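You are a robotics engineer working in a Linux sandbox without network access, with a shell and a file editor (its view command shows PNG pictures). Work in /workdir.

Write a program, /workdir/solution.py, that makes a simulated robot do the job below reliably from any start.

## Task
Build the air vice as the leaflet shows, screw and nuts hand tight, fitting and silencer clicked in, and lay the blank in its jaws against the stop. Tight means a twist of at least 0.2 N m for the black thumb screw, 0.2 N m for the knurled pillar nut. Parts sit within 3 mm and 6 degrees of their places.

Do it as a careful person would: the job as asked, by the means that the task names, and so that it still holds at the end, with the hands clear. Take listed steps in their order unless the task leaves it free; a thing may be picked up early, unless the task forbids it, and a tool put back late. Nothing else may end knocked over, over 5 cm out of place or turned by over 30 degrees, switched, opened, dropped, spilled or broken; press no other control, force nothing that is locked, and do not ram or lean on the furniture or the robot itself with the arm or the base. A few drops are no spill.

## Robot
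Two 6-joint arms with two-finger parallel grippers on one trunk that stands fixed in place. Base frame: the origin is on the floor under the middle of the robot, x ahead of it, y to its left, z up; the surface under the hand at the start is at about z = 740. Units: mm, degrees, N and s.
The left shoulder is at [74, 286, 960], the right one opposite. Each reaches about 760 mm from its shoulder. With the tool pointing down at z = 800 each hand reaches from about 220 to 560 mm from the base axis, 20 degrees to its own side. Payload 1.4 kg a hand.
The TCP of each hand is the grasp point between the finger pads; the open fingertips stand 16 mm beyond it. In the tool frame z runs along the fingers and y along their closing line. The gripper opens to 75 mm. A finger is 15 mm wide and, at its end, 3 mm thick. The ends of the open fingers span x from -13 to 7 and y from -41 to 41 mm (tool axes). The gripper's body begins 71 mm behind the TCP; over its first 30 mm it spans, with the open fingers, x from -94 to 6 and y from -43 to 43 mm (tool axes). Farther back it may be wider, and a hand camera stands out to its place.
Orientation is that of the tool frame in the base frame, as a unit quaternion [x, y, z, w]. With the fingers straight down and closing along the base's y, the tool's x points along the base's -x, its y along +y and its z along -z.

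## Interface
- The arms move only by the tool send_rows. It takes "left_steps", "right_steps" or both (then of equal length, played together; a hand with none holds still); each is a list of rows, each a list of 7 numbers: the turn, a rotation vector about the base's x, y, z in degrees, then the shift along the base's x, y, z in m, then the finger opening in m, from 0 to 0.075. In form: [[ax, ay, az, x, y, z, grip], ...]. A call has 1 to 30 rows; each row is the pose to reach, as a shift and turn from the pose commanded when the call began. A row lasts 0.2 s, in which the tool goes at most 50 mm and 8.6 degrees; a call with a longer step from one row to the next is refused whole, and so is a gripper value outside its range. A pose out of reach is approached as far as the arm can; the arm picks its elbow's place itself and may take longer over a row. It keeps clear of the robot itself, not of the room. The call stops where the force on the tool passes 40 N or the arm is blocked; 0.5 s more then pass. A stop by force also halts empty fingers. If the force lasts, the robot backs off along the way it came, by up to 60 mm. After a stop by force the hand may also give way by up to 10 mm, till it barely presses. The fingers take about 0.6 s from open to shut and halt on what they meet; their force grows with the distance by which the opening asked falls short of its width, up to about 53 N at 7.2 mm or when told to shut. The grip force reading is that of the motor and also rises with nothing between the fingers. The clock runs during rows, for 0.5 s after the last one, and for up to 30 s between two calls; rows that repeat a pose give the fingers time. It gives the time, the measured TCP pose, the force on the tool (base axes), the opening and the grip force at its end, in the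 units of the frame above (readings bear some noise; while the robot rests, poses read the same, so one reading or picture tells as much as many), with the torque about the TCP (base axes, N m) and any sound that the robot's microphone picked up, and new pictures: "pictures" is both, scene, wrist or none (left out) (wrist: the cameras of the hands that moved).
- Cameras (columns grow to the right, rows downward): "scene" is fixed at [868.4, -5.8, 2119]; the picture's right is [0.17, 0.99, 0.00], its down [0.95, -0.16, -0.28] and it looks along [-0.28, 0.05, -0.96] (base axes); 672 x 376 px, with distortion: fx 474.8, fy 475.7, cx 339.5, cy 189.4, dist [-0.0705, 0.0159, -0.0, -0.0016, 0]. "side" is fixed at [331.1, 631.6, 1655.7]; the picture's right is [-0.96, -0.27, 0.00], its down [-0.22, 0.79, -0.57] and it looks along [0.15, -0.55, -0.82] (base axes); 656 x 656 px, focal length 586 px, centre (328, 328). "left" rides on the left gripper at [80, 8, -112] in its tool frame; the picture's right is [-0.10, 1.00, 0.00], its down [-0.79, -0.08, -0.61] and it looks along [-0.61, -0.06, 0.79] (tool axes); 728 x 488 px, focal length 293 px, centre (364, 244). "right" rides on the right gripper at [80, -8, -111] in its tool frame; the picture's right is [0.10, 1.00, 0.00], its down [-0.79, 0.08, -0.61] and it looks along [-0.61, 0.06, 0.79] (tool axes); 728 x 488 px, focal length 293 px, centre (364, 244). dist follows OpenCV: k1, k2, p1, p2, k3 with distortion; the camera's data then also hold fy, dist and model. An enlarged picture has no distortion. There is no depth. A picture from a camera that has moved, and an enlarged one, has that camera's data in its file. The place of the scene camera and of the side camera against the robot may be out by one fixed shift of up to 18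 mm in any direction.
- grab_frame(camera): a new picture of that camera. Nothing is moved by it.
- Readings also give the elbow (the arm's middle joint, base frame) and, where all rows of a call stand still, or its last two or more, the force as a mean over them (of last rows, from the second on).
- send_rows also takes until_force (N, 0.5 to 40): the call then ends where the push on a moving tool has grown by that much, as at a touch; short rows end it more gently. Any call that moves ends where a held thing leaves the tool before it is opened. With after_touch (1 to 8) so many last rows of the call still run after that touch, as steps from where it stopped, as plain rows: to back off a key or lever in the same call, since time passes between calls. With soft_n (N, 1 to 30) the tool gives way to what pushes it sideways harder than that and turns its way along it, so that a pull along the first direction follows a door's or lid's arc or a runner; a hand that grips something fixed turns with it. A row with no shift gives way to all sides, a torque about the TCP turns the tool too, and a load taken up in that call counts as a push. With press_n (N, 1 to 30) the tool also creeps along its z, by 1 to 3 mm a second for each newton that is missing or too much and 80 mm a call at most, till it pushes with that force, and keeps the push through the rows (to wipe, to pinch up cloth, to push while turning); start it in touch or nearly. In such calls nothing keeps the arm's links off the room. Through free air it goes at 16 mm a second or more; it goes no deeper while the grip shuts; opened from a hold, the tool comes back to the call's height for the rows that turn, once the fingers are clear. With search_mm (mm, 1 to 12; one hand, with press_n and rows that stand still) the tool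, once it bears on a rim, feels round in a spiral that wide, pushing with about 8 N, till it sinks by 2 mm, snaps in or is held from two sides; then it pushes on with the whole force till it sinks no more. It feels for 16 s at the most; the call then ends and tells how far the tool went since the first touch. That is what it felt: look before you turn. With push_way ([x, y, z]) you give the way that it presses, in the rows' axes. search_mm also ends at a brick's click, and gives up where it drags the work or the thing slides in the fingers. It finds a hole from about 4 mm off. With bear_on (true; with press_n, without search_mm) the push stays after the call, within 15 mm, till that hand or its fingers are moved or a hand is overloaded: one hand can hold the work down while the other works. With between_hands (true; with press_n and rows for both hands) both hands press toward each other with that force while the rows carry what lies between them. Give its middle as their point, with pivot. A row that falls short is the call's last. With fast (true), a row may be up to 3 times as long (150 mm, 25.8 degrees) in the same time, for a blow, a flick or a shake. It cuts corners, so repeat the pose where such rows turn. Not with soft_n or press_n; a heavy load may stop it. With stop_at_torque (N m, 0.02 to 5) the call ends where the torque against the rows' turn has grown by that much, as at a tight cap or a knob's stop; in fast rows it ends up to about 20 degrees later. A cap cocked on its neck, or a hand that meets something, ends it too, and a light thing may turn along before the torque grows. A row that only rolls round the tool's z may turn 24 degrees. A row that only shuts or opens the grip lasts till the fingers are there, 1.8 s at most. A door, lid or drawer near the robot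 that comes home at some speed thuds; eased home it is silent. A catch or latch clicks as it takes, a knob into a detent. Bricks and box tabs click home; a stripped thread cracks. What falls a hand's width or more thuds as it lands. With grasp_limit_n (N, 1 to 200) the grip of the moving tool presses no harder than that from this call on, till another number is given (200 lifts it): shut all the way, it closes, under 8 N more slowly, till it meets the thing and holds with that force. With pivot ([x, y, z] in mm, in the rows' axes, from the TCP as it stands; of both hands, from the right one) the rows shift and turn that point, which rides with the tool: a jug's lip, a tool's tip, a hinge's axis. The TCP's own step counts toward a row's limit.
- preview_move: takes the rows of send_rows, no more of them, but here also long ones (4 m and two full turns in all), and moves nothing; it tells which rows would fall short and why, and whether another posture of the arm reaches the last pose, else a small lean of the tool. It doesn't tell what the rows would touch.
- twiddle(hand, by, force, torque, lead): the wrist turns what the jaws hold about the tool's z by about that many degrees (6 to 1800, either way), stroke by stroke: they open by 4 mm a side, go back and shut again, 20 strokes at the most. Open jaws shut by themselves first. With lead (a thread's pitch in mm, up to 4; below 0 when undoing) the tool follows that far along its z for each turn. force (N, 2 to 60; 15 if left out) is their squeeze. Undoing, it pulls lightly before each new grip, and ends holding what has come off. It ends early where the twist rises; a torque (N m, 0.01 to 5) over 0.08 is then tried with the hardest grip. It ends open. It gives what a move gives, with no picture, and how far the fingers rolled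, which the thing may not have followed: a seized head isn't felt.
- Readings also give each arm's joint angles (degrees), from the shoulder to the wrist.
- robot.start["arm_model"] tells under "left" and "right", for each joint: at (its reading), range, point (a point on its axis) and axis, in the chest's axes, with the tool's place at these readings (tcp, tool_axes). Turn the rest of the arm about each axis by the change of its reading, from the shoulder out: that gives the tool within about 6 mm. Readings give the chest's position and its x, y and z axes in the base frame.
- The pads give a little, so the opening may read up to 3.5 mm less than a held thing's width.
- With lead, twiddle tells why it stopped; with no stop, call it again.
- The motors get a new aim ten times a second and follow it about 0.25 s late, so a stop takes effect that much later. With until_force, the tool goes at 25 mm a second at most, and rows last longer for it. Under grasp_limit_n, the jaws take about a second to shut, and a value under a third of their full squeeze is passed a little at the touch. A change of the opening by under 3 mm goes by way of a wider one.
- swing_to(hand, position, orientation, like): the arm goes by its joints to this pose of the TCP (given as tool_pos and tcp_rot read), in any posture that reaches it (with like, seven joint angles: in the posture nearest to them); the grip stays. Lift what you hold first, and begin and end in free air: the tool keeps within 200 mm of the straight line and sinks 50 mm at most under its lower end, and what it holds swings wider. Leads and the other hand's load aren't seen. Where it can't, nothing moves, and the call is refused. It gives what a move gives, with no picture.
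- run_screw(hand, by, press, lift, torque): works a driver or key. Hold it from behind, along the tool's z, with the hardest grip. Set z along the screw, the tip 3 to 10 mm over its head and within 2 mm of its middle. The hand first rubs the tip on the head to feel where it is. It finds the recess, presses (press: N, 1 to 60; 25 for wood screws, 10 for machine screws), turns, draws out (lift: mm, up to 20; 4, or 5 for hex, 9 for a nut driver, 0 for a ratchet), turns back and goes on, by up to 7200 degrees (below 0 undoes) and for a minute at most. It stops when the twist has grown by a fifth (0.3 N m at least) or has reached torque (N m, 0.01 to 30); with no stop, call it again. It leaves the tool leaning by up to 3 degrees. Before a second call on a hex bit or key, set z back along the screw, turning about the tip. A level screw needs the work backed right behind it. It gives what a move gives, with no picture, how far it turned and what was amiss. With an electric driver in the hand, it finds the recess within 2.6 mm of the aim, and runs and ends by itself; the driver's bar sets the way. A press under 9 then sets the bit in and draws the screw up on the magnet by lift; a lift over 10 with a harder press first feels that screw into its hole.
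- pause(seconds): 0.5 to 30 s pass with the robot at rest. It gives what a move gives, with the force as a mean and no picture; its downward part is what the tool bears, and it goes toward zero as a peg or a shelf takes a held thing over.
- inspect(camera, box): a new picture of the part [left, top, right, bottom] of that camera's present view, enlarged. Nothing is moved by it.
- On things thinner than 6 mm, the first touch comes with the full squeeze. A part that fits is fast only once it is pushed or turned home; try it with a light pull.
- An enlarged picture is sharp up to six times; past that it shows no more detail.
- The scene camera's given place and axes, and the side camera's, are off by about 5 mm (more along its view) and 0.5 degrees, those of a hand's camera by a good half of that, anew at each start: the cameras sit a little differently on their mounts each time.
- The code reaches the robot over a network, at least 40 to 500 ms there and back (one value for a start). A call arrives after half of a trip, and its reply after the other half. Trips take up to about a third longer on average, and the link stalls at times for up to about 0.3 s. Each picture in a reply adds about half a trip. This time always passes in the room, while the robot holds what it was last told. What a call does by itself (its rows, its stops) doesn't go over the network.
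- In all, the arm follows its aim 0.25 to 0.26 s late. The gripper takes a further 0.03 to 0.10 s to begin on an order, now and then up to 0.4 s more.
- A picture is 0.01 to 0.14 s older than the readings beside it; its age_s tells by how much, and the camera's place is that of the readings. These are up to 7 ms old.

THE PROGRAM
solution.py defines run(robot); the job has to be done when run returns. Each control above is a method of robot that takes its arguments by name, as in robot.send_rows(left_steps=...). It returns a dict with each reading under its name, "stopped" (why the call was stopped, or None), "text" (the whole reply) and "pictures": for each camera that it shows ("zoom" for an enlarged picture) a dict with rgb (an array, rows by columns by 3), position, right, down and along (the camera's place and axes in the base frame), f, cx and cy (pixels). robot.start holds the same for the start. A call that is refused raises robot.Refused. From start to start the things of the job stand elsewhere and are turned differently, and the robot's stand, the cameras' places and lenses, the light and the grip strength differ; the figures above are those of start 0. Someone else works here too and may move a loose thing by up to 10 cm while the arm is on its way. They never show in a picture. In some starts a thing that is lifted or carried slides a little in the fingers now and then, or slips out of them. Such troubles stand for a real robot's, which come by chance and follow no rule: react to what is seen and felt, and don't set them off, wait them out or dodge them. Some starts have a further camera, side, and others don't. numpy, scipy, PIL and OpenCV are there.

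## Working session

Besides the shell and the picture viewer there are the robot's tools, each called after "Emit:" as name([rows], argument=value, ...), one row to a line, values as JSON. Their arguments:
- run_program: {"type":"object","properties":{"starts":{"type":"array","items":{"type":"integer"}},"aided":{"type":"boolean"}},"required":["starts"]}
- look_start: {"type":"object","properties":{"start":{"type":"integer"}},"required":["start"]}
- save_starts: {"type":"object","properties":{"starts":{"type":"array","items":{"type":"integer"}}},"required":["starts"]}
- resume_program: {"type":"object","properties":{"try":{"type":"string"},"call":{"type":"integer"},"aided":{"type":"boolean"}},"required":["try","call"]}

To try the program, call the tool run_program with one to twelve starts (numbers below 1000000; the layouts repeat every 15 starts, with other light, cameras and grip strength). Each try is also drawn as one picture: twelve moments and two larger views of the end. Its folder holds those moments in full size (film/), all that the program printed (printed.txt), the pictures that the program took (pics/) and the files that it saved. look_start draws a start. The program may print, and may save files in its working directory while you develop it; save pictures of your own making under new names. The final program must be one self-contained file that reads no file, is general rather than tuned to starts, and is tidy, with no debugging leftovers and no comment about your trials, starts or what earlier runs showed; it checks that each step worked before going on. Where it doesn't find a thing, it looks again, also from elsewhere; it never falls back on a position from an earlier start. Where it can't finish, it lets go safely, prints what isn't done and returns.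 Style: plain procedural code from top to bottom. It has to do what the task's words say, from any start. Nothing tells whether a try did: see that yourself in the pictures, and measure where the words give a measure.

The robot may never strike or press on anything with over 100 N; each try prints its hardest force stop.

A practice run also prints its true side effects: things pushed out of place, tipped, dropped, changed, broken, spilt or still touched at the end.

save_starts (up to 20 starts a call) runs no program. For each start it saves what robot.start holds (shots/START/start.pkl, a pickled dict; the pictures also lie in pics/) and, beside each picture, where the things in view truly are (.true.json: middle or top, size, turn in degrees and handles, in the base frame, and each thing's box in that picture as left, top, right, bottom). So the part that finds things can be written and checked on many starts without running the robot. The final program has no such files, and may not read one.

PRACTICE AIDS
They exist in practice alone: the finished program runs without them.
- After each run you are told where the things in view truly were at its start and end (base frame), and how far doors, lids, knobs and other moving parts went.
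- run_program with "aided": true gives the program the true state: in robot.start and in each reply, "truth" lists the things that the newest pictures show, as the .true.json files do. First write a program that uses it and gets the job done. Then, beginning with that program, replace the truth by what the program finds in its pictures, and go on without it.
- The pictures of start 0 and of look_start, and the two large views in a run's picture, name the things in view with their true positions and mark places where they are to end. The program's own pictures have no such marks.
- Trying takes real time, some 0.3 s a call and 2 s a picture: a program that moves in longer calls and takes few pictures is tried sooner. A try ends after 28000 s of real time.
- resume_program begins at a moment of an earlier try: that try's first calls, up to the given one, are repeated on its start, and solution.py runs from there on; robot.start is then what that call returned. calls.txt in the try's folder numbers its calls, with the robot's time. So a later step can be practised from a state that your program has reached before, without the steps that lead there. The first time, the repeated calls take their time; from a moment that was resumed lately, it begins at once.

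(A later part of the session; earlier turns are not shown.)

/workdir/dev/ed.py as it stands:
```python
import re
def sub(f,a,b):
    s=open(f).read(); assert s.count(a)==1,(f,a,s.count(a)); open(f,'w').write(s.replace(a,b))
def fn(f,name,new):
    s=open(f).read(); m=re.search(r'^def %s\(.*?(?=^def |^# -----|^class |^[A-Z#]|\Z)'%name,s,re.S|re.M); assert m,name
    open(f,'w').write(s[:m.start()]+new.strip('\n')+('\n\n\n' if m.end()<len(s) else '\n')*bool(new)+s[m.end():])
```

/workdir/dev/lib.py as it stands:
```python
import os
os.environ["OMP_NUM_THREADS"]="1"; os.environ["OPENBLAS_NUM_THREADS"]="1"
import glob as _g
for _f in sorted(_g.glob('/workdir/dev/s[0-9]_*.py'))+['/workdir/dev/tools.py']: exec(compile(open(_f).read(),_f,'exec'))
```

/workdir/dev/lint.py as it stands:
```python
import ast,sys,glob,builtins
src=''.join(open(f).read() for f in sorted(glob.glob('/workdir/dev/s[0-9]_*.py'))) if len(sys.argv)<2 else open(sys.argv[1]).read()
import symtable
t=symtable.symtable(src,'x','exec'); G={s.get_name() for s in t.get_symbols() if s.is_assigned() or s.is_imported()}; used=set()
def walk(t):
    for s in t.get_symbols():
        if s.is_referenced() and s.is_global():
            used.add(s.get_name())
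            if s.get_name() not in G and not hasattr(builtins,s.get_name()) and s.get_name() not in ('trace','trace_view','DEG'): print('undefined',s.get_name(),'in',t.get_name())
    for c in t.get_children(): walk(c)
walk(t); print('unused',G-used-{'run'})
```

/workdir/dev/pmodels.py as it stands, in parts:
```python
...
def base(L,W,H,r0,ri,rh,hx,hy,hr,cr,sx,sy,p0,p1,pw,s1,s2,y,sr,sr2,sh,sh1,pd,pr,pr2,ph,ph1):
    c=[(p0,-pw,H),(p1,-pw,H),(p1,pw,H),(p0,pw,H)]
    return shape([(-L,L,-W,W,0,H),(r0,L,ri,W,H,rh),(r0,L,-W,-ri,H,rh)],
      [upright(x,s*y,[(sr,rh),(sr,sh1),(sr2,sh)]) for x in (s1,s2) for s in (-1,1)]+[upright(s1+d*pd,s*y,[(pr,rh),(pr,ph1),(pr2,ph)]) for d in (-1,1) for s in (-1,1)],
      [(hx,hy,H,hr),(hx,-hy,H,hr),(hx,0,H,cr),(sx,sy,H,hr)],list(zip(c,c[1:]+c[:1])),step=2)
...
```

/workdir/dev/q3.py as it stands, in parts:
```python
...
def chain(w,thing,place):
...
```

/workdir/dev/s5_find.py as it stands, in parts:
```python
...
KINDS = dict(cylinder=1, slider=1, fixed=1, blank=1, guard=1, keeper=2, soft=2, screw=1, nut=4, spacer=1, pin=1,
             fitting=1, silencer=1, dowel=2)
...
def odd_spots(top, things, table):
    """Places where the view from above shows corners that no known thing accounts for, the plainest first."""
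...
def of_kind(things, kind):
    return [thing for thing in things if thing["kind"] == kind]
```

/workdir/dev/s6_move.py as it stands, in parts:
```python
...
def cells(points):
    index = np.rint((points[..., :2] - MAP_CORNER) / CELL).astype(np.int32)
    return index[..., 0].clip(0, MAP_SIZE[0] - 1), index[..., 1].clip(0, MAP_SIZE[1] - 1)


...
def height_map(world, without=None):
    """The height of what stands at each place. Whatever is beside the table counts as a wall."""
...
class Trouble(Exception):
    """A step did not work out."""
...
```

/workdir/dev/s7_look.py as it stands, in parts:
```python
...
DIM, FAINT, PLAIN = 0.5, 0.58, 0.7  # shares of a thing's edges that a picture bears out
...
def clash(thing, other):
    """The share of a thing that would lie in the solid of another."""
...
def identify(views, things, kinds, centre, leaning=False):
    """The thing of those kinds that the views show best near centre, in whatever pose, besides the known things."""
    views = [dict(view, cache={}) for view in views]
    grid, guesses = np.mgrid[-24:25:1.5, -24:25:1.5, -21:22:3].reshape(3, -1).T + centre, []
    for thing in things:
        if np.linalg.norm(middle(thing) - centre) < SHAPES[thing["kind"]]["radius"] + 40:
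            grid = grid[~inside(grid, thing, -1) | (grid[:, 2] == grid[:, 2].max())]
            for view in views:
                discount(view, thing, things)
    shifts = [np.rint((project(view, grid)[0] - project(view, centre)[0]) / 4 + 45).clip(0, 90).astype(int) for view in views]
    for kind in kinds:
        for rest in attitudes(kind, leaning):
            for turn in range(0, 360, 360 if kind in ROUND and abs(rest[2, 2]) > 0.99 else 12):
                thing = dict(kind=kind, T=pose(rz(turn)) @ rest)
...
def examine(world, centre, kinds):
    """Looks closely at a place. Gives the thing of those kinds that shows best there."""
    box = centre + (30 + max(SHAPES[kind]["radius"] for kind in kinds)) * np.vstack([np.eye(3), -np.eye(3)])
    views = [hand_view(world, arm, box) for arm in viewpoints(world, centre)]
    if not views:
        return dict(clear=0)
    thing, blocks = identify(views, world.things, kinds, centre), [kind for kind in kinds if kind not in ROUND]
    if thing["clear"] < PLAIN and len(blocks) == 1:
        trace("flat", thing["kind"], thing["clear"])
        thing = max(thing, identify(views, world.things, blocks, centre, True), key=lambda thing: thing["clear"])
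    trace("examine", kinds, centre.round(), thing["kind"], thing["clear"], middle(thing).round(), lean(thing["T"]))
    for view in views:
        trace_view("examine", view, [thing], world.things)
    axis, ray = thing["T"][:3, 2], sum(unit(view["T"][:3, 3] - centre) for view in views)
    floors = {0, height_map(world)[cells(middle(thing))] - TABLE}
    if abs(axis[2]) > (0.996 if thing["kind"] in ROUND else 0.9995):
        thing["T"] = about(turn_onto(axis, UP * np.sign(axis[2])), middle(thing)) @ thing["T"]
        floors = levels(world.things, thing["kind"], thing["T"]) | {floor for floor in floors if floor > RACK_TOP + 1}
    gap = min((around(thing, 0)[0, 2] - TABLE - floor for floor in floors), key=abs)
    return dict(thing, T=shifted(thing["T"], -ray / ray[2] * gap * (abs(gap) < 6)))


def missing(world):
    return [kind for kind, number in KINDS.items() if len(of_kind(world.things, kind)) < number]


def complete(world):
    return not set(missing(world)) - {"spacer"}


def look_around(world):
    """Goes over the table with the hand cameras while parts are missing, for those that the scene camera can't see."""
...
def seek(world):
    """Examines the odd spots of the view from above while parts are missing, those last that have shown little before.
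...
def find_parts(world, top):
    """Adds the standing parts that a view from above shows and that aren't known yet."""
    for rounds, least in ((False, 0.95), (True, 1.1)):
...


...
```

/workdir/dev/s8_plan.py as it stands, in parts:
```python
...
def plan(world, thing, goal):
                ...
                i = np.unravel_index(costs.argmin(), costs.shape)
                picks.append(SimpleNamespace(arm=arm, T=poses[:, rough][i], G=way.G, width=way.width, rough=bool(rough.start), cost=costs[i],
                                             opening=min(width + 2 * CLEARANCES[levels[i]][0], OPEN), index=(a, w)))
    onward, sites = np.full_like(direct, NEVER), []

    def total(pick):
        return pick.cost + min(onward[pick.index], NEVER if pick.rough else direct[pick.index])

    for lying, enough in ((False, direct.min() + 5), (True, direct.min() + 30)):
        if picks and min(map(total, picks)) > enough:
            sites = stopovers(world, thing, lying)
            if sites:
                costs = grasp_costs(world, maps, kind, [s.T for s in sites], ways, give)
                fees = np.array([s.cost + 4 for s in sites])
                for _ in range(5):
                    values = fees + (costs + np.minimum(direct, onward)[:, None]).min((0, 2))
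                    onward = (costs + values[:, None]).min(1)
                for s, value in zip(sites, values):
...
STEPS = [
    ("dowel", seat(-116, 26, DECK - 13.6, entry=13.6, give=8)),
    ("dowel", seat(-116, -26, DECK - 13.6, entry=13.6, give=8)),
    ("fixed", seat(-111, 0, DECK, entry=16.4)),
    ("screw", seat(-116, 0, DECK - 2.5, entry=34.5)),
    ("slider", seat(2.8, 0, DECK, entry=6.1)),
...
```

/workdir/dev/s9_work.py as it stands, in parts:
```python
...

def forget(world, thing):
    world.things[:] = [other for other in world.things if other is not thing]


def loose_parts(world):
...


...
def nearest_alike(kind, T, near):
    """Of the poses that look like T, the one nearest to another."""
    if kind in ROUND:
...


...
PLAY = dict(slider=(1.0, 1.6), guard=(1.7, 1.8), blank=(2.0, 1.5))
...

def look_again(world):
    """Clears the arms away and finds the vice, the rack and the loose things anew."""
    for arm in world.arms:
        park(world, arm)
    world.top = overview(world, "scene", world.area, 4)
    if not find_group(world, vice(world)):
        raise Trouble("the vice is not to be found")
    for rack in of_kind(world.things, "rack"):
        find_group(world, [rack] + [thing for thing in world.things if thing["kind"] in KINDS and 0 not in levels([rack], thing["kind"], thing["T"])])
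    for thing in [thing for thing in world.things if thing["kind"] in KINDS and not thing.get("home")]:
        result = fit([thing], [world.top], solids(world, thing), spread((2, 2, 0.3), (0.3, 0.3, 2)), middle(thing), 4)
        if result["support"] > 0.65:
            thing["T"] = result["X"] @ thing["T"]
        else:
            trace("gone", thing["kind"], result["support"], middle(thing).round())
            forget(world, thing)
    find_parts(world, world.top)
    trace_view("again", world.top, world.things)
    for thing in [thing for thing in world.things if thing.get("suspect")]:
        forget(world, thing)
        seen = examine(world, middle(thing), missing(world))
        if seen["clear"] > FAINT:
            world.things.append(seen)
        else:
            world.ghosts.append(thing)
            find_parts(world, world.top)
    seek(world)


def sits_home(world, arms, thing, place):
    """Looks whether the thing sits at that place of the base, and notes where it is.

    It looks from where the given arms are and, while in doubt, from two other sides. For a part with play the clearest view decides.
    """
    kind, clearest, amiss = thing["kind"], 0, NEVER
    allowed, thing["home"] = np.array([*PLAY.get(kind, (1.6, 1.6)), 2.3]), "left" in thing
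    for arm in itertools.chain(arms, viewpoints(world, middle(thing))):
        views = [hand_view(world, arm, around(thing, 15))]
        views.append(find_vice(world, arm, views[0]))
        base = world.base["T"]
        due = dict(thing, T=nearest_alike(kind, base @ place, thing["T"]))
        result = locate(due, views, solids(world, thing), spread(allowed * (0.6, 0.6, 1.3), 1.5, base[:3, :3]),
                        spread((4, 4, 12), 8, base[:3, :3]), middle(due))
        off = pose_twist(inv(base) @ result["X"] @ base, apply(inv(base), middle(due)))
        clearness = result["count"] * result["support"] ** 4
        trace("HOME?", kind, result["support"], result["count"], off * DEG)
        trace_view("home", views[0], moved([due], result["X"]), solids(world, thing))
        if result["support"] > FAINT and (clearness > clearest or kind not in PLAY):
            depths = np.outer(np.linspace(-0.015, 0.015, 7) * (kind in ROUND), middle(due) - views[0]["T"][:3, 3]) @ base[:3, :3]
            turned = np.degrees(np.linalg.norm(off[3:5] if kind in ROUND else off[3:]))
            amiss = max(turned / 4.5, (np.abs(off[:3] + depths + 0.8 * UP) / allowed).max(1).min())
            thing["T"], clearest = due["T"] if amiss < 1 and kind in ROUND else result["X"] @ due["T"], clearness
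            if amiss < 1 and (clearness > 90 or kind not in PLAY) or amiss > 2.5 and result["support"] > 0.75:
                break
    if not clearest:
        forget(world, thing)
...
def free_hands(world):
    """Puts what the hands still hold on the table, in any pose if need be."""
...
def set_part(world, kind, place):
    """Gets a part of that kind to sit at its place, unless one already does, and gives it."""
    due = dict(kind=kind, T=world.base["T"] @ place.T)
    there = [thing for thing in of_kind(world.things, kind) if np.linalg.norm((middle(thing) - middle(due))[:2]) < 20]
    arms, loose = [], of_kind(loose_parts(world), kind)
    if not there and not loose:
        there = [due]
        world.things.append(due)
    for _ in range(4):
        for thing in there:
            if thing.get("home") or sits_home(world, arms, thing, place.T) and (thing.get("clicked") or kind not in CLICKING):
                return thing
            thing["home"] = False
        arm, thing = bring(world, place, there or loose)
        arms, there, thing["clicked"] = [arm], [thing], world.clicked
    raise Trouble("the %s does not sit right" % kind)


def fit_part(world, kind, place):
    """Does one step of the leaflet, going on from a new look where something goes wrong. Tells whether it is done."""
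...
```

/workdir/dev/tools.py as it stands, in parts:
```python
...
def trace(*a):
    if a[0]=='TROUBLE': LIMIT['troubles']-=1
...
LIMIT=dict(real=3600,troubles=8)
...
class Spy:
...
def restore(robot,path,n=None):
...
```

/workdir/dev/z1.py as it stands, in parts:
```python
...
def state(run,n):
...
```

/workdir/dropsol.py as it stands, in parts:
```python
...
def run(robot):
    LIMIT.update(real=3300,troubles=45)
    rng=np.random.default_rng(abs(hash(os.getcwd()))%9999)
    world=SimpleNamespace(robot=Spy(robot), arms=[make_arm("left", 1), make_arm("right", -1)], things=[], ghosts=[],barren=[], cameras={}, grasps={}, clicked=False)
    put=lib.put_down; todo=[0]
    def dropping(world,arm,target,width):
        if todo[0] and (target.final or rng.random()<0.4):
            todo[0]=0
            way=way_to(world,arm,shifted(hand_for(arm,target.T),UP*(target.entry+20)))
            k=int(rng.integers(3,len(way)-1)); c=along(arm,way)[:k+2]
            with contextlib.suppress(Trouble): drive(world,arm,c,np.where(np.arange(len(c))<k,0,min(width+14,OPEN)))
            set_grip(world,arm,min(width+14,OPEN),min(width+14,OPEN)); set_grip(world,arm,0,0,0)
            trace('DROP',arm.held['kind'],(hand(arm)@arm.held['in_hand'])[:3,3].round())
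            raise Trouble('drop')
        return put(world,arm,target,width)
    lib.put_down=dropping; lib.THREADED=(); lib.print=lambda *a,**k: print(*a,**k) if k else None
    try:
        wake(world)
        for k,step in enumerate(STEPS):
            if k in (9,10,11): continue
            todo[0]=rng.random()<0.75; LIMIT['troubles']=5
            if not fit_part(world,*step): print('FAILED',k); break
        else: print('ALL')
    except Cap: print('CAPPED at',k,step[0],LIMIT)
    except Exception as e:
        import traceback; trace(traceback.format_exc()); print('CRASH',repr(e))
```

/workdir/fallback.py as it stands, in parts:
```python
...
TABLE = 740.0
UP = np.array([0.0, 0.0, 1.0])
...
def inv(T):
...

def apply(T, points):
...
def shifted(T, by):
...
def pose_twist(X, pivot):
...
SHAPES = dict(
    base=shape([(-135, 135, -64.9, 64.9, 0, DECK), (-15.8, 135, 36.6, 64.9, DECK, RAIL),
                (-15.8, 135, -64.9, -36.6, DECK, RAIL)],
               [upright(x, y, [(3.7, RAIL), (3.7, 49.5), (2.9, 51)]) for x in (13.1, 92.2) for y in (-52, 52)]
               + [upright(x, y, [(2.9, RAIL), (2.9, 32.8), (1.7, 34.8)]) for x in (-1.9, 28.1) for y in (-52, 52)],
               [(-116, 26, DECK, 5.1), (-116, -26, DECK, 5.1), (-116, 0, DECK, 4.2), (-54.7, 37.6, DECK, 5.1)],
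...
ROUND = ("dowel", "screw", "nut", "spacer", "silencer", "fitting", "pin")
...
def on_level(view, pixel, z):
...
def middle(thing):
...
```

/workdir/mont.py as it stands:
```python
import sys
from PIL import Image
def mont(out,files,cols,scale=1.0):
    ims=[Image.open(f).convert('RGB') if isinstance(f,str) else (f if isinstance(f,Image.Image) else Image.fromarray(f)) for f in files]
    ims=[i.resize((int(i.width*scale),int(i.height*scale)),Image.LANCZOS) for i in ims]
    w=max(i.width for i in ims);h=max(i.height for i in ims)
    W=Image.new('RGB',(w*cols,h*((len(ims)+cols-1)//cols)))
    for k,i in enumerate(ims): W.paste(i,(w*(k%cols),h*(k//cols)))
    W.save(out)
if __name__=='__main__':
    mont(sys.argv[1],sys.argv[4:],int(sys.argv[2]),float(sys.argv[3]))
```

```bash
cd /workdir/dev; python3 - <<'E'
from ed import *
sub('s8_plan.py','''((False, direct.min() + 5), (True, direct.min() + 30)):
        if picks and min(map(total, picks)) > enough:''','''((False, direct.min() + 5), (True, direct.min() + 30)):
        if picks and min(total(pick) + 30 * (pick.rough and kind in ROUND) for pick in picks) > enough:''')
sub('s7_look.py','''    views = [dict(view, cache={}) for view in views]
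    grid, guesses = np.mgrid[-24:25:1.5, -24:25:1.5, -21:22:3].reshape(3, -1).T + centre, []
    for thing in things:
        if np.linalg.norm(middle(thing) - centre) < SHAPES[thing["kind"]]["radius"] + 40:''','''    views, reach = [dict(view, cache={}) for view in views], max(24, *(SHAPES[kind]["radius"] for kind in kinds))
    grid, guesses = np.mgrid[-reach:reach:41j, -reach:reach:41j, -21:22:3].reshape(3, -1).T + centre, []
    for thing in things:
        if np.linalg.norm(middle(thing) - centre) < SHAPES[thing["kind"]]["radius"] + reach + 16:''')
sub('s7_look.py','box = centre + (30 + max(SHAPES[kind]["radius"] for kind in kinds))','box = centre + (22 + 1.5 * max(SHAPES[kind]["radius"] for kind in kinds))')
fn('s7_look.py','seek','''def seek(world, *likely):
    """Examines the odd spots of the view from above and other likely ones while parts are missing, the barren ones last.

    A faint sighting counts only when no other spot shows that part better, and a dim one only as a last resort.
    """
    heights, unsure, spots = height_map(world).clip(TABLE + 12, TABLE + 75), [], []
    for pixel in odd_spots(world.top, world.things, world.table):
        ray = np.array([on_level(world.top, pixel, TABLE + z) for z in range(81, 17, -3)])
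        spots.append(ray[np.argmax(ray[:, 2] < heights[cells(ray)] + 7)])
    spots += likely
    visits = [sum(np.linalg.norm(spot - other) < 15 for other in world.barren) for spot in spots]
    for i in np.argsort(visits, kind="stable"):
        if not complete(world):
            thing = examine(world, spots[i], missing(world))
            if thing["clear"] > (DIM if visits[i] else FAINT):
                (world.things if thing["clear"] > PLAIN else unsure).append(thing)
            if thing["clear"] < FAINT:
                world.barren.append(spots[i])
    for least, refuted in ((FAINT, world.ghosts), (DIM, [])):
        for thing in sorted(unsure, key=lambda thing: -thing["clear"]):
            if thing["clear"] > least and thing["kind"] in missing(world):
                if sum(clash(thing, other) for other in world.things + refuted) < 0.3:
                    world.things.append(thing)
        if least == FAINT:
            look_around(world)
''')
sub('s9_work.py','''def look_again(world):
    """Clears the arms away and finds the vice, the rack and the loose things anew."""''','''def look_again(world, place):
    """Clears the arms away and finds the vice, the rack and the loose things anew, after trouble on the way to a place."""''')
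sub('s9_work.py','''            find_parts(world, world.top)
    seek(world)''','''            find_parts(world, world.top)
    seek(world, apply(world.base["T"] @ place.T, UP * (place.entry + 10)))''')
sub('s9_work.py','look_again(world)\n','look_again(world, place)\n')
sub('s9_work.py','if result["support"] > FAINT and (clearness','if result["support"] > (PLAIN if kind == "dowel" else FAINT) and (clearness')
sub('s9_work.py','''        forget(world, thing)
        raise Trouble("the %s is not to be seen at its place" % kind)''','''        forget(world, thing)
        world.ghosts.append(thing)
        raise Trouble("the %s is not to be seen at its place" % kind)''')
E
python3 q3.py 056_start86 pin; python3 - <<'E'
from lib import *
print({k:round(SHAPES[k]['radius']) for k in KINDS})
E
cat z3.py | head -40; grep -n "look_again" *.py | grep -v ^s9
```

```text
pin [1. 0. 0.] [300. 120.]  l0/0>0(+00) l2/35>55=1 [6s]
pin [ 0.  0. -1.] [300. 120.]  l0/50>25(0+0) l2/35>55=1 [7s]
{'cylinder': 78, 'slider': 44, 'fixed': 45, 'blank': 44, 'guard': 35, 'keeper': 30, 'soft': 36, 'screw': 35, 'nut': 22, 'spacer': 11, 'pin': 33, 'fitting': 15, 'silencer': 16, 'dowel': 15}
from z1 import *
run=sys.argv[1]; T={int(l.split()[0]):float(l.split()[1]) for l in open(f'../runs/{run}/calls.txt')}
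for n in range(int(sys.argv[2]),int(sys.argv[3])+1):
    if not os.path.exists(f'../runs/{run}/ck/{n}.pkl'): continue
    w=state(run,n); a=[a for a in w.arms if not a.parked][0]; q,short=joint_angles(a,a.sent)
    f=lambda v,d=1:' '.join('%.*f'%(d,x) for x in v)
    print(n,'%.1fs'%(T[n]-T[n-1]),'q',f(a.angles,0),'| q-cmd',f(a.angles-q),'| pad',f(apply(hand(a),PAD*.6)),'| F',f(a.force,0),'| M',f(a.moment,2),'| op',a.opening)
```

```bash
cd /workdir/dev; sed -n '/^def restore/,/^def /p' tools.py | head -20; for p in 113:140 115:81 122:65 116:530 117:555 227:690 111:729 167:763; do ls ../runs/061_start${p%:*}/ck/${p#*:}.pkl ../runs/061_start${p%:*}/ck/$((${p#*:}+1)).pkl 2>&1 | tr '\n' ' ' | cut -c1-150; echo; done; cat > /workdir/solution.py <<'F'
import sys,os
sys.path.insert(0,'/workdir/dev')
import lib
from lib import *
CASES={113:(140,1),115:(81,1),122:(65,1),116:(530,7),117:(555,4),227:(690,15),111:(729,13),167:(763,5)}
def run(robot):
    LIMIT.update(real=600,troubles=3)
    k=int(os.getcwd().split('start')[-1].split('_')[0]); call,step=CASES[k]
    world=restore(Spy(robot),'061_start%d'%k,call)
    try:
        free_hands(world); look_again(world,STEPS[step][1])
        print(step,fit_part(world,*STEPS[step]))
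    except Cap: print('CAPPED')
    except Exception as e:
        import traceback; trace(traceback.format_exc()); print('CRASH',repr(e))
F
python3 lint.py
```

```text
def restore(robot,path,n=None):
    if n is None: world,L,start=pickle.load(open(path,'rb'))
    else: (world,L),start=(pickle.load(open(f'/workdir/runs/{path}/ck/{k}.pkl','rb')) for k in (n,'start'))
    _L.update(n=L['n'],t=L['t']); world.robot=robot; robot.start=start; world.grasps={}; world.clicked=False; world.ghosts=getattr(world,"ghosts",[]); world.barren=getattr(world,"barren",[]); [vars(a).setdefault("failures",[]) for a in world.arms]
    if not of_kind(world.things,'beam'): world.things.append(dict(kind='beam',T=pose(p=(10.5,4,0))))
    return world
_drive=drive
def drive(world,*a,**k):
../runs/061_start113/ck/140.pkl ../runs/061_start113/ck/141.pkl 

ls: cannot access '../runs/061_start115/ck/81.pkl': No such file or directory ../runs/061_start115/ck/82.pkl 

../runs/061_start122/ck/65.pkl ../runs/061_start122/ck/66.pkl 

../runs/061_start116/ck/530.pkl ../runs/061_start116/ck/531.pkl 

../runs/061_start117/ck/555.pkl ../runs/061_start117/ck/556.pkl 

../runs/061_start227/ck/690.pkl ../runs/061_start227/ck/691.pkl 

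../runs/061_start111/ck/729.pkl ../runs/061_start111/ck/730.pkl 

../runs/061_start167/ck/763.pkl ../runs/061_start167/ck/764.pkl 

unused {'PLATE'}
```

```bash
cd /workdir; sed -i 's/115:(81,1)/115:(82,1)/' solution.py; cp solution.py cases.py
```

```text
(no output)
```

Emit:
resume_program(try="061_start113", call=140)

```text
start 113: the program ran to its end; ended at 557 s after 99 calls; force stops 0; side effects: none; picture: runs/062_start113/film.png
truly, at the start (base frame, mm): short dowel pin middle [425.0, 197.0, 755.0], turned 72.0 degrees; short dowel pin middle [385.0, 93.0, 755.0], turned 159.0 degrees; fixed jaw middle [492.0, 394.0, 756.0], turned 151.0 degrees; sliding jaw middle [394.0, 434.0, 756.0], turned 47.0 degrees; keeper strip middle [652.0, 467.0, 745.0], turned -65.0 degrees; stepped soft jaw middle [574.0, 365.0, 760.0], turned 164.0 degrees; keeper strip middle [723.0, 120.0, 745.0], turned -11.0 degrees; stepped soft jaw middle [532.0, 522.0, 760.0], turned 162.0 degrees; air cylinder middle [621.0, -79.0, 761.0], turned -24.0 degrees; rod guard middle [625.0, -233.0, 758.0], turned -46.0 degrees; orange tipped stop pin middle [407.0, -133.0, 777.0], turned -90.0 degrees; trial blank middle [749.0, -219.0, 750.0], turned 6.0 degrees; black thumb screw middle [510.0, -334.0, 773.0], turned -42.0 degrees; knurled pillar nut middle [467.0, -5.0, 767.0], turned -75.0 degrees; knurled pillar nut middle [472.0, -64.0, 774.0], turned 3.0 degrees; knurled pillar nut middle [455.0, -125.0, 774.0], turned 144.0 degrees
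truly, at the end (base frame, mm): short dowel pin middle [561.0, 266.0, 763.0], turned 82.0 degrees; short dowel pin middle [519.0, 268.0, 767.0], turned -79.0 degrees; fixed jaw middle [492.0, 394.0, 756.0], turned 151.0 degrees; sliding jaw middle [394.0, 434.0, 756.0], turned 47.0 degrees; keeper strip middle [652.0, 467.0, 745.0], turned -65.0 degrees; stepped soft jaw middle [574.0, 365.0, 760.0], turned 164.0 degrees; keeper strip middle [723.0, 120.0, 745.0], turned -11.0 degrees; stepped soft jaw middle [532.0, 522.0, 760.0], turned 162.0 degrees; air cylinder middle [621.0, -79.0, 761.0], turned -24.0 degrees; rod guard middle [625.0, -233.0, 758.0], turned -46.0 degrees; orange tipped stop pin middle [407.0, -133.0, 777.0], turned -90.0 degrees; trial blank middle [749.0, -219.0, 750.0], turned 6.0 degrees; black thumb screw middle [510.0, -334.0, 773.0], turned -42.0 degrees; knurled pillar nut middle [467.0, -5.0, 767.0], turned -75.0 degrees; knurled pillar nut middle [472.0, -64.0, 774.0], turned 3.0 degrees; knurled pillar nut middle [455.0, -125.0, 774.0], turned 144.0 degrees
While fitting the dowel: the dowel is not to be seen at its place.
While fitting the dowel: the dowel is not to be seen at its place.
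While fitting the dowel: the dowel is not to be seen at its place.
While fitting the dowel: the dowel is not to be seen at its place.
CAPPED
```

Emit:
resume_program(try="061_start122", call=65)

```text
start 122: the program ran to its end; ended at 266 s after 58 calls; force stops 0; side effects: none; picture: runs/063_start122/film.png
truly, at the start (base frame, mm): short dowel pin middle [583.0, -138.0, 755.0], turned 79.0 degrees; short dowel pin middle [401.0, -551.0, 755.0], turned 47.0 degrees; fixed jaw middle [260.0, -12.0, 756.0], turned 8.0 degrees; sliding jaw middle [256.0, 146.0, 756.0], turned 86.0 degrees; keeper strip middle [300.0, 241.0, 745.0], turned 149.0 degrees; stepped soft jaw middle [342.0, 168.0, 760.0], turned -51.0 degrees; keeper strip middle [489.0, 72.0, 745.0], turned -6.0 degrees; stepped soft jaw middle [403.0, 270.0, 760.0], turned 177.0 degrees; air cylinder middle [435.0, -310.0, 761.0], turned -85.0 degrees; rod guard middle [547.0, -370.0, 758.0], turned -25.0 degrees; orange tipped stop pin middle [257.0, -383.0, 777.0], turned -90.0 degrees; trial blank middle [566.0, -456.0, 750.0], turned -83.0 degrees; black thumb screw middle [290.0, -616.0, 773.0], turned 104.0 degrees; knurled pillar nut middle [299.0, -297.0, 774.0], turned 4.0 degrees; knurled pillar nut middle [313.0, -347.0, 774.0], turned -90.0 degrees; knurled pillar nut middle [300.0, -424.0, 774.0], turned 101.0 degrees
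truly, at the end (base frame, mm): short dowel pin middle [359.0, 16.0, 763.0], turned 134.0 degrees; short dowel pin middle [411.0, 16.0, 763.0], turned -13.0 degrees; fixed jaw middle [260.0, -12.0, 756.0], turned 8.0 degrees; sliding jaw middle [256.0, 146.0, 756.0], turned 86.0 degrees; keeper strip middle [300.0, 241.0, 745.0], turned 149.0 degrees; stepped soft jaw middle [342.0, 168.0, 760.0], turned -51.0 degrees; keeper strip middle [489.0, 72.0, 745.0], turned -6.0 degrees; stepped soft jaw middle [403.0, 270.0, 760.0], turned 177.0 degrees; air cylinder middle [435.0, -310.0, 761.0], turned -85.0 degrees; rod guard middle [547.0, -370.0, 758.0], turned -25.0 degrees; orange tipped stop pin middle [257.0, -383.0, 777.0], turned -90.0 degrees; trial blank middle [566.0, -456.0, 750.0], turned -83.0 degrees; black thumb screw middle [290.0, -616.0, 773.0], turned 104.0 degrees; knurled pillar nut middle [299.0, -297.0, 774.0], turned 4.0 degrees; knurled pillar nut middle [313.0, -347.0, 774.0], turned -90.0 degrees; knurled pillar nut middle [300.0, -424.0, 774.0], turned 101.0 degrees
1 True
```

```bash
cd /workdir; for r in $(ls runs | tail -2); do echo $r; W=150 dev/G $r 0 9999 bear height peck bearings vice alight held | head -40; done
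```

```text
062_start113
149 group base 0.88 0 [-0.15 -0.17 -0. -0.01 0. 0.01]
149 group rack 0.97 0 [0.04 0.02 0. -0. -0. -0.01]
154 examine ['dowel'] [447. -264. 767.] dowel 0.26 [446. -243. 771.] 120.22
158 examine ['dowel'] [433. -129. 770.] dowel 0.19 [435. -111. 780.] 136.08
165 examine ['dowel'] [499. 260. 772.] dowel 0.83 [507. 263. 768.] 89.35
169 HOME? dowel 0.45 58 [-0.93 0. -3.09 0.87 -1.02 -0.08]
173 HOME? dowel 0.64 61 [-2.78 10.97 0.56 -6.18 10.14 3.92]
173 TROUBLE the dowel is not to be seen at its place
182 group base 0.88 0 [-0.12 -0.17 -0. -0.01 0.01 -0.01]
182 group rack 0.97 0 [0.02 0.05 0. -0. -0. -0.01]
187 examine ['dowel'] [499. 260. 772.] dowel 0.85 [505. 263. 769.] 90.57
191 HOME? dowel 0.50 58 [-1.04 0.21 -2.09 0.99 -0.6 -0.04]
195 HOME? dowel 0.46 55 [-0.27 -0.73 -6.15 -0.54 0.44 0.]
195 TROUBLE the dowel is not to be seen at its place
204 group base 0.88 0 [-0.1 -0.16 -0. -0.01 0.01 -0.01]
204 group rack 0.97 0 [-0. -0. 0. -0. -0. -0.]
209 examine ['dowel'] [499. 260. 772.] dowel 0.85 [507. 262. 768.] 93.23
213 HOME? dowel 0.43 59 [-1.01 0.05 -2.69 0.61 -0.83 -0.07]
217 HOME? dowel 0.40 52 [-0.24 -0.86 -12.46 0.08 1.51 -0.]
217 TROUBLE the dowel is not to be seen at its place
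226 group base 0.88 0 [-0.11 -0.14 -0. -0.01 0.01 -0.02]
226 group rack 0.97 0 [-0. -0.02 0. -0. -0. 0.01]
231 examine ['dowel'] [499. 260. 771.] dowel 0.82 [508. 262. 768.] 89.30
235 HOME? dowel 0.43 56 [-0.72 -0.35 -6.36 1.67 -1.95 -0.23]
239 HOME? dowel 0.43 46 [-0.04 -0.69 -13.29 -1.1 1.84 0.03]
239 TROUBLE the dowel is not to be seen at its place
063_start122
77 group base 0.89 0 [0.1 0.38 -0. -0.01 0.01 -0.]
77 group rack 0.99 0 [0.06 0.03 0. 0. -0. 0.02]
82 examine ['dowel'] [295. -365. 761.] dowel 0.09 [288. -387. 770.] 165.38
89 examine ['dowel'] [250. 509. 758.] dowel 0.30 [249. 532. 774.] 141.13
96 examine ['dowel'] [284. -442. 764.] dowel 0.20 [277. -467. 786.] 152.40
100 examine ['dowel'] [281. -315. 761.] dowel 0.31 [289. -334. 785.] 12.35
104 examine ['dowel'] [502. -132. 758.] dowel 0.89 [512. -115. 746.] 90.69
104 plan dowel left pick 5.18 direct 1.25 0.00 via 1004.00 tilt 39.52 J3 63.51
109 closely dowel 0.85 115 [1.27 3.13 -2.67 -0.8 -0.97 1.42]
111 gripped 8.40 [-4.37 -1.26 -2.21 -0.04 -0.33 -0.06]
112 site True 1.55 [344. 13. 778.] gap 9
123 HOME? dowel 0.94 88 [0.25 0.25 -0.55 0.8 -0.32 0.07]
123 DONE dowel
```

```bash
cd /workdir/dev; W=140 ./G 061_start167 820 905 bear height peck bearings vice alight gripped | head -20; python3 - <<'E'
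from ed import *
sub('s9_work.py','''    allowed, thing["home"] = np.array([*PLAY.get(kind, (1.6, 1.6)), 2.3]), "left" in thing
''','''    allowed, thing["home"] = np.array([*PLAY.get(kind, (1.6, 1.6)), 2.3]), "left" in thing
    off = pose_twist(nearest_alike(kind, world.base["T"] @ place, thing["T"]) @ inv(thing["T"]), middle(thing))
    if np.linalg.norm(off[:2]) > 8 or np.degrees(np.linalg.norm(off[3:])) > 15:
        return False
''')
E
cat > q4.py <<'E'
from q3 import *
w=state('061_start111',768); w.grasps={}
for a in w.arms: a.local=np.eye(4); a.failures=[]
th=dict([t for t in w.ghosts if t['kind']=='soft'][-1]); th['T']=shifted(th['T'],UP*5.6); w.things.append(th)
print(chain(w,th,STEPS[13][1]))
E
python3 q4.py; cd ..; python3 mont.py v/m.png 1 0.7 runs/061_start167/o/077[56]*again.jpg
```

```text
820 flat keeper 0.28
820 examine ['keeper'] [318. -493. 760.] keeper 0.28 [320. -512. 775.] 92.66
820 plan keeper left pick 0.00 direct 2000.00 1.20 via 5.79 tilt 0.87 J3 145.45
820 plan keeper left rough pick 7.71 direct 2000.60 1.20 via 6.23 tilt 56.58 J3 164.68
825 closely keeper 0.99 224 [-0.49 1.12 0.71 -0.16 0.14 0.05]
828 site False 5.79 [420. 120. 740.] gap 9
830 held keeper 0.96 321 [-0.33 -0.04 -0.15 -0.29 -0.52 -0.01]
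834 plan keeper right pick 0.17 direct 1.61 1.20 via 1000.00 tilt 30.00 J3 73.06
839 closely keeper 0.89 237 [3.8 -1.88 -0.21 -0.05 0.98 0.22]
842 site True 1.60 [427. -104. 768.] gap 9
846 held keeper 0.88 365 [-0.25 0.13 0.15 0.42 -0.34 0.05]
855 held keeper 0.89 367 [-0.01 -0.01 0.02 0.14 -0. 0.09]
869 held keeper 0.89 366 [0.03 0.01 -0.05 -0.09 0.05 -0.05]
882 held keeper 0.89 366 [-0.01 0.02 -0. -0.07 0.02 -0.05]
895 held keeper 0.90 365 [-0. -0. 0. -0.01 0.03 0.02]
903 TROUBLE the keeper does not go into its place
903 site False 0.13 [420. 120. 740.] gap 9
905 held keeper 0.93 306 [-0.04 0.05 0.03 -0.39 -0.19 -0.26]
 l1/0>0(-00) l2/50>40(00+) l1/10>10=1 [13s]
```

View /workdir/v/m.png

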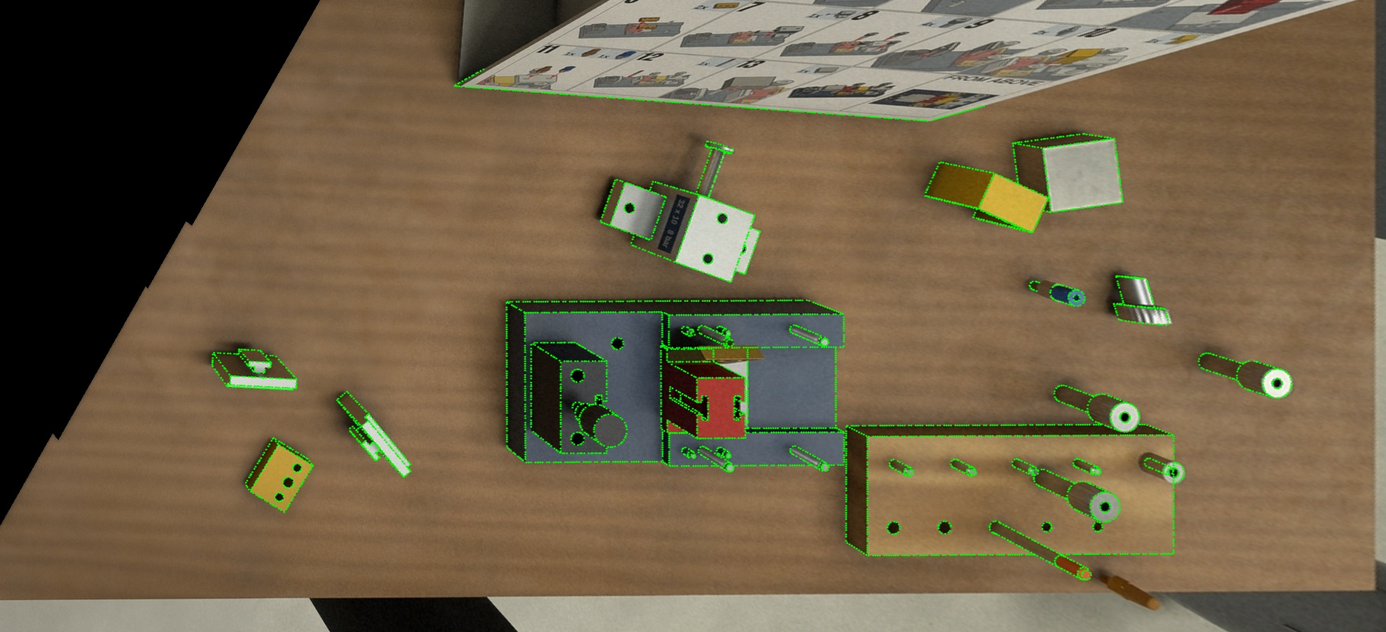

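```bash
cd /workdir/dev; python3 - <<'E'
from ed import *
sub('s9_work.py','''    arms, loose = [], of_kind(loose_parts(world), kind)
''','''    arms, loose = [], of_kind(loose_parts(world), kind)
    on_vice = [thing for thing in loose if (np.abs(apply(inv(world.base["T"]), middle(thing))[:2]) < (135, 65)).all()]
''')
sub('s9_work.py','there or loose)','there or on_vice or loose)')
E
for r in ../runs/061_* ../runs/056_*; do echo -n "$(basename $r) $(tail -1 $r/log.txt | cut -d']' -f1) $(stat -c %y $r/ck/start.pkl | cut -c12-16)-$(stat -c %y $r/log.txt | cut -c12-16); "; done; nproc
```

```text
061_start111 [834 1656s 1927r 19:55-20:25; 061_start113 [349 800s 827r 19:54-20:07; 061_start115 [844 1871s 2085r 19:55-20:28; 061_start116 [654 1353s 1535r 19:55-20:19; 061_start117 [967 2678s 2837r 19:55-20:41; 061_start122 [579 1699s 1953r 19:55-20:26; 061_start167 [1230 3034s 3295r 19:55-20:48; 061_start227 [1041 2440s 2542r 19:55-20:36; 056_start109 [1097 3359s 2760r 17:22-18:07; 056_start46 [1064 2776s 2413r 17:24-18:02; 056_start48 [881 2221s 1962r 17:22-17:54; 056_start50 [841 2151s 1930r 17:24-17:54; 056_start51 [886 2446s 2108r 17:24-17:58; 056_start58 [812 2058s 1884r 17:23-17:53; 056_start75 [942 2332s 2070r 17:24-17:57; 056_start82 [930 2335s 2093r 17:22-17:56; 056_start86 [720 1912s 1722r 17:24-17:51; 056_start87 [1000 2724s 2435r 17:23-18:02; 2
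```

```bash
cd /workdir; sed -i 's/real=3300/real=2350/; s/LIMIT\[.troubles.\]=5/LIMIT["troubles"]=4/' dropsol.py; cp dropsol.py solution.py; grep -n "LIMIT" solution.py | cut -c1-120; cd dev; python3 lint.py
```

```text
6:    LIMIT.update(real=2350,troubles=45)
25:            todo[0]=rng.random()<0.75; LIMIT["troubles"]=4
28:    except Cap: print('CAPPED at',k,step[0],LIMIT)
unused {'PLATE'}
```

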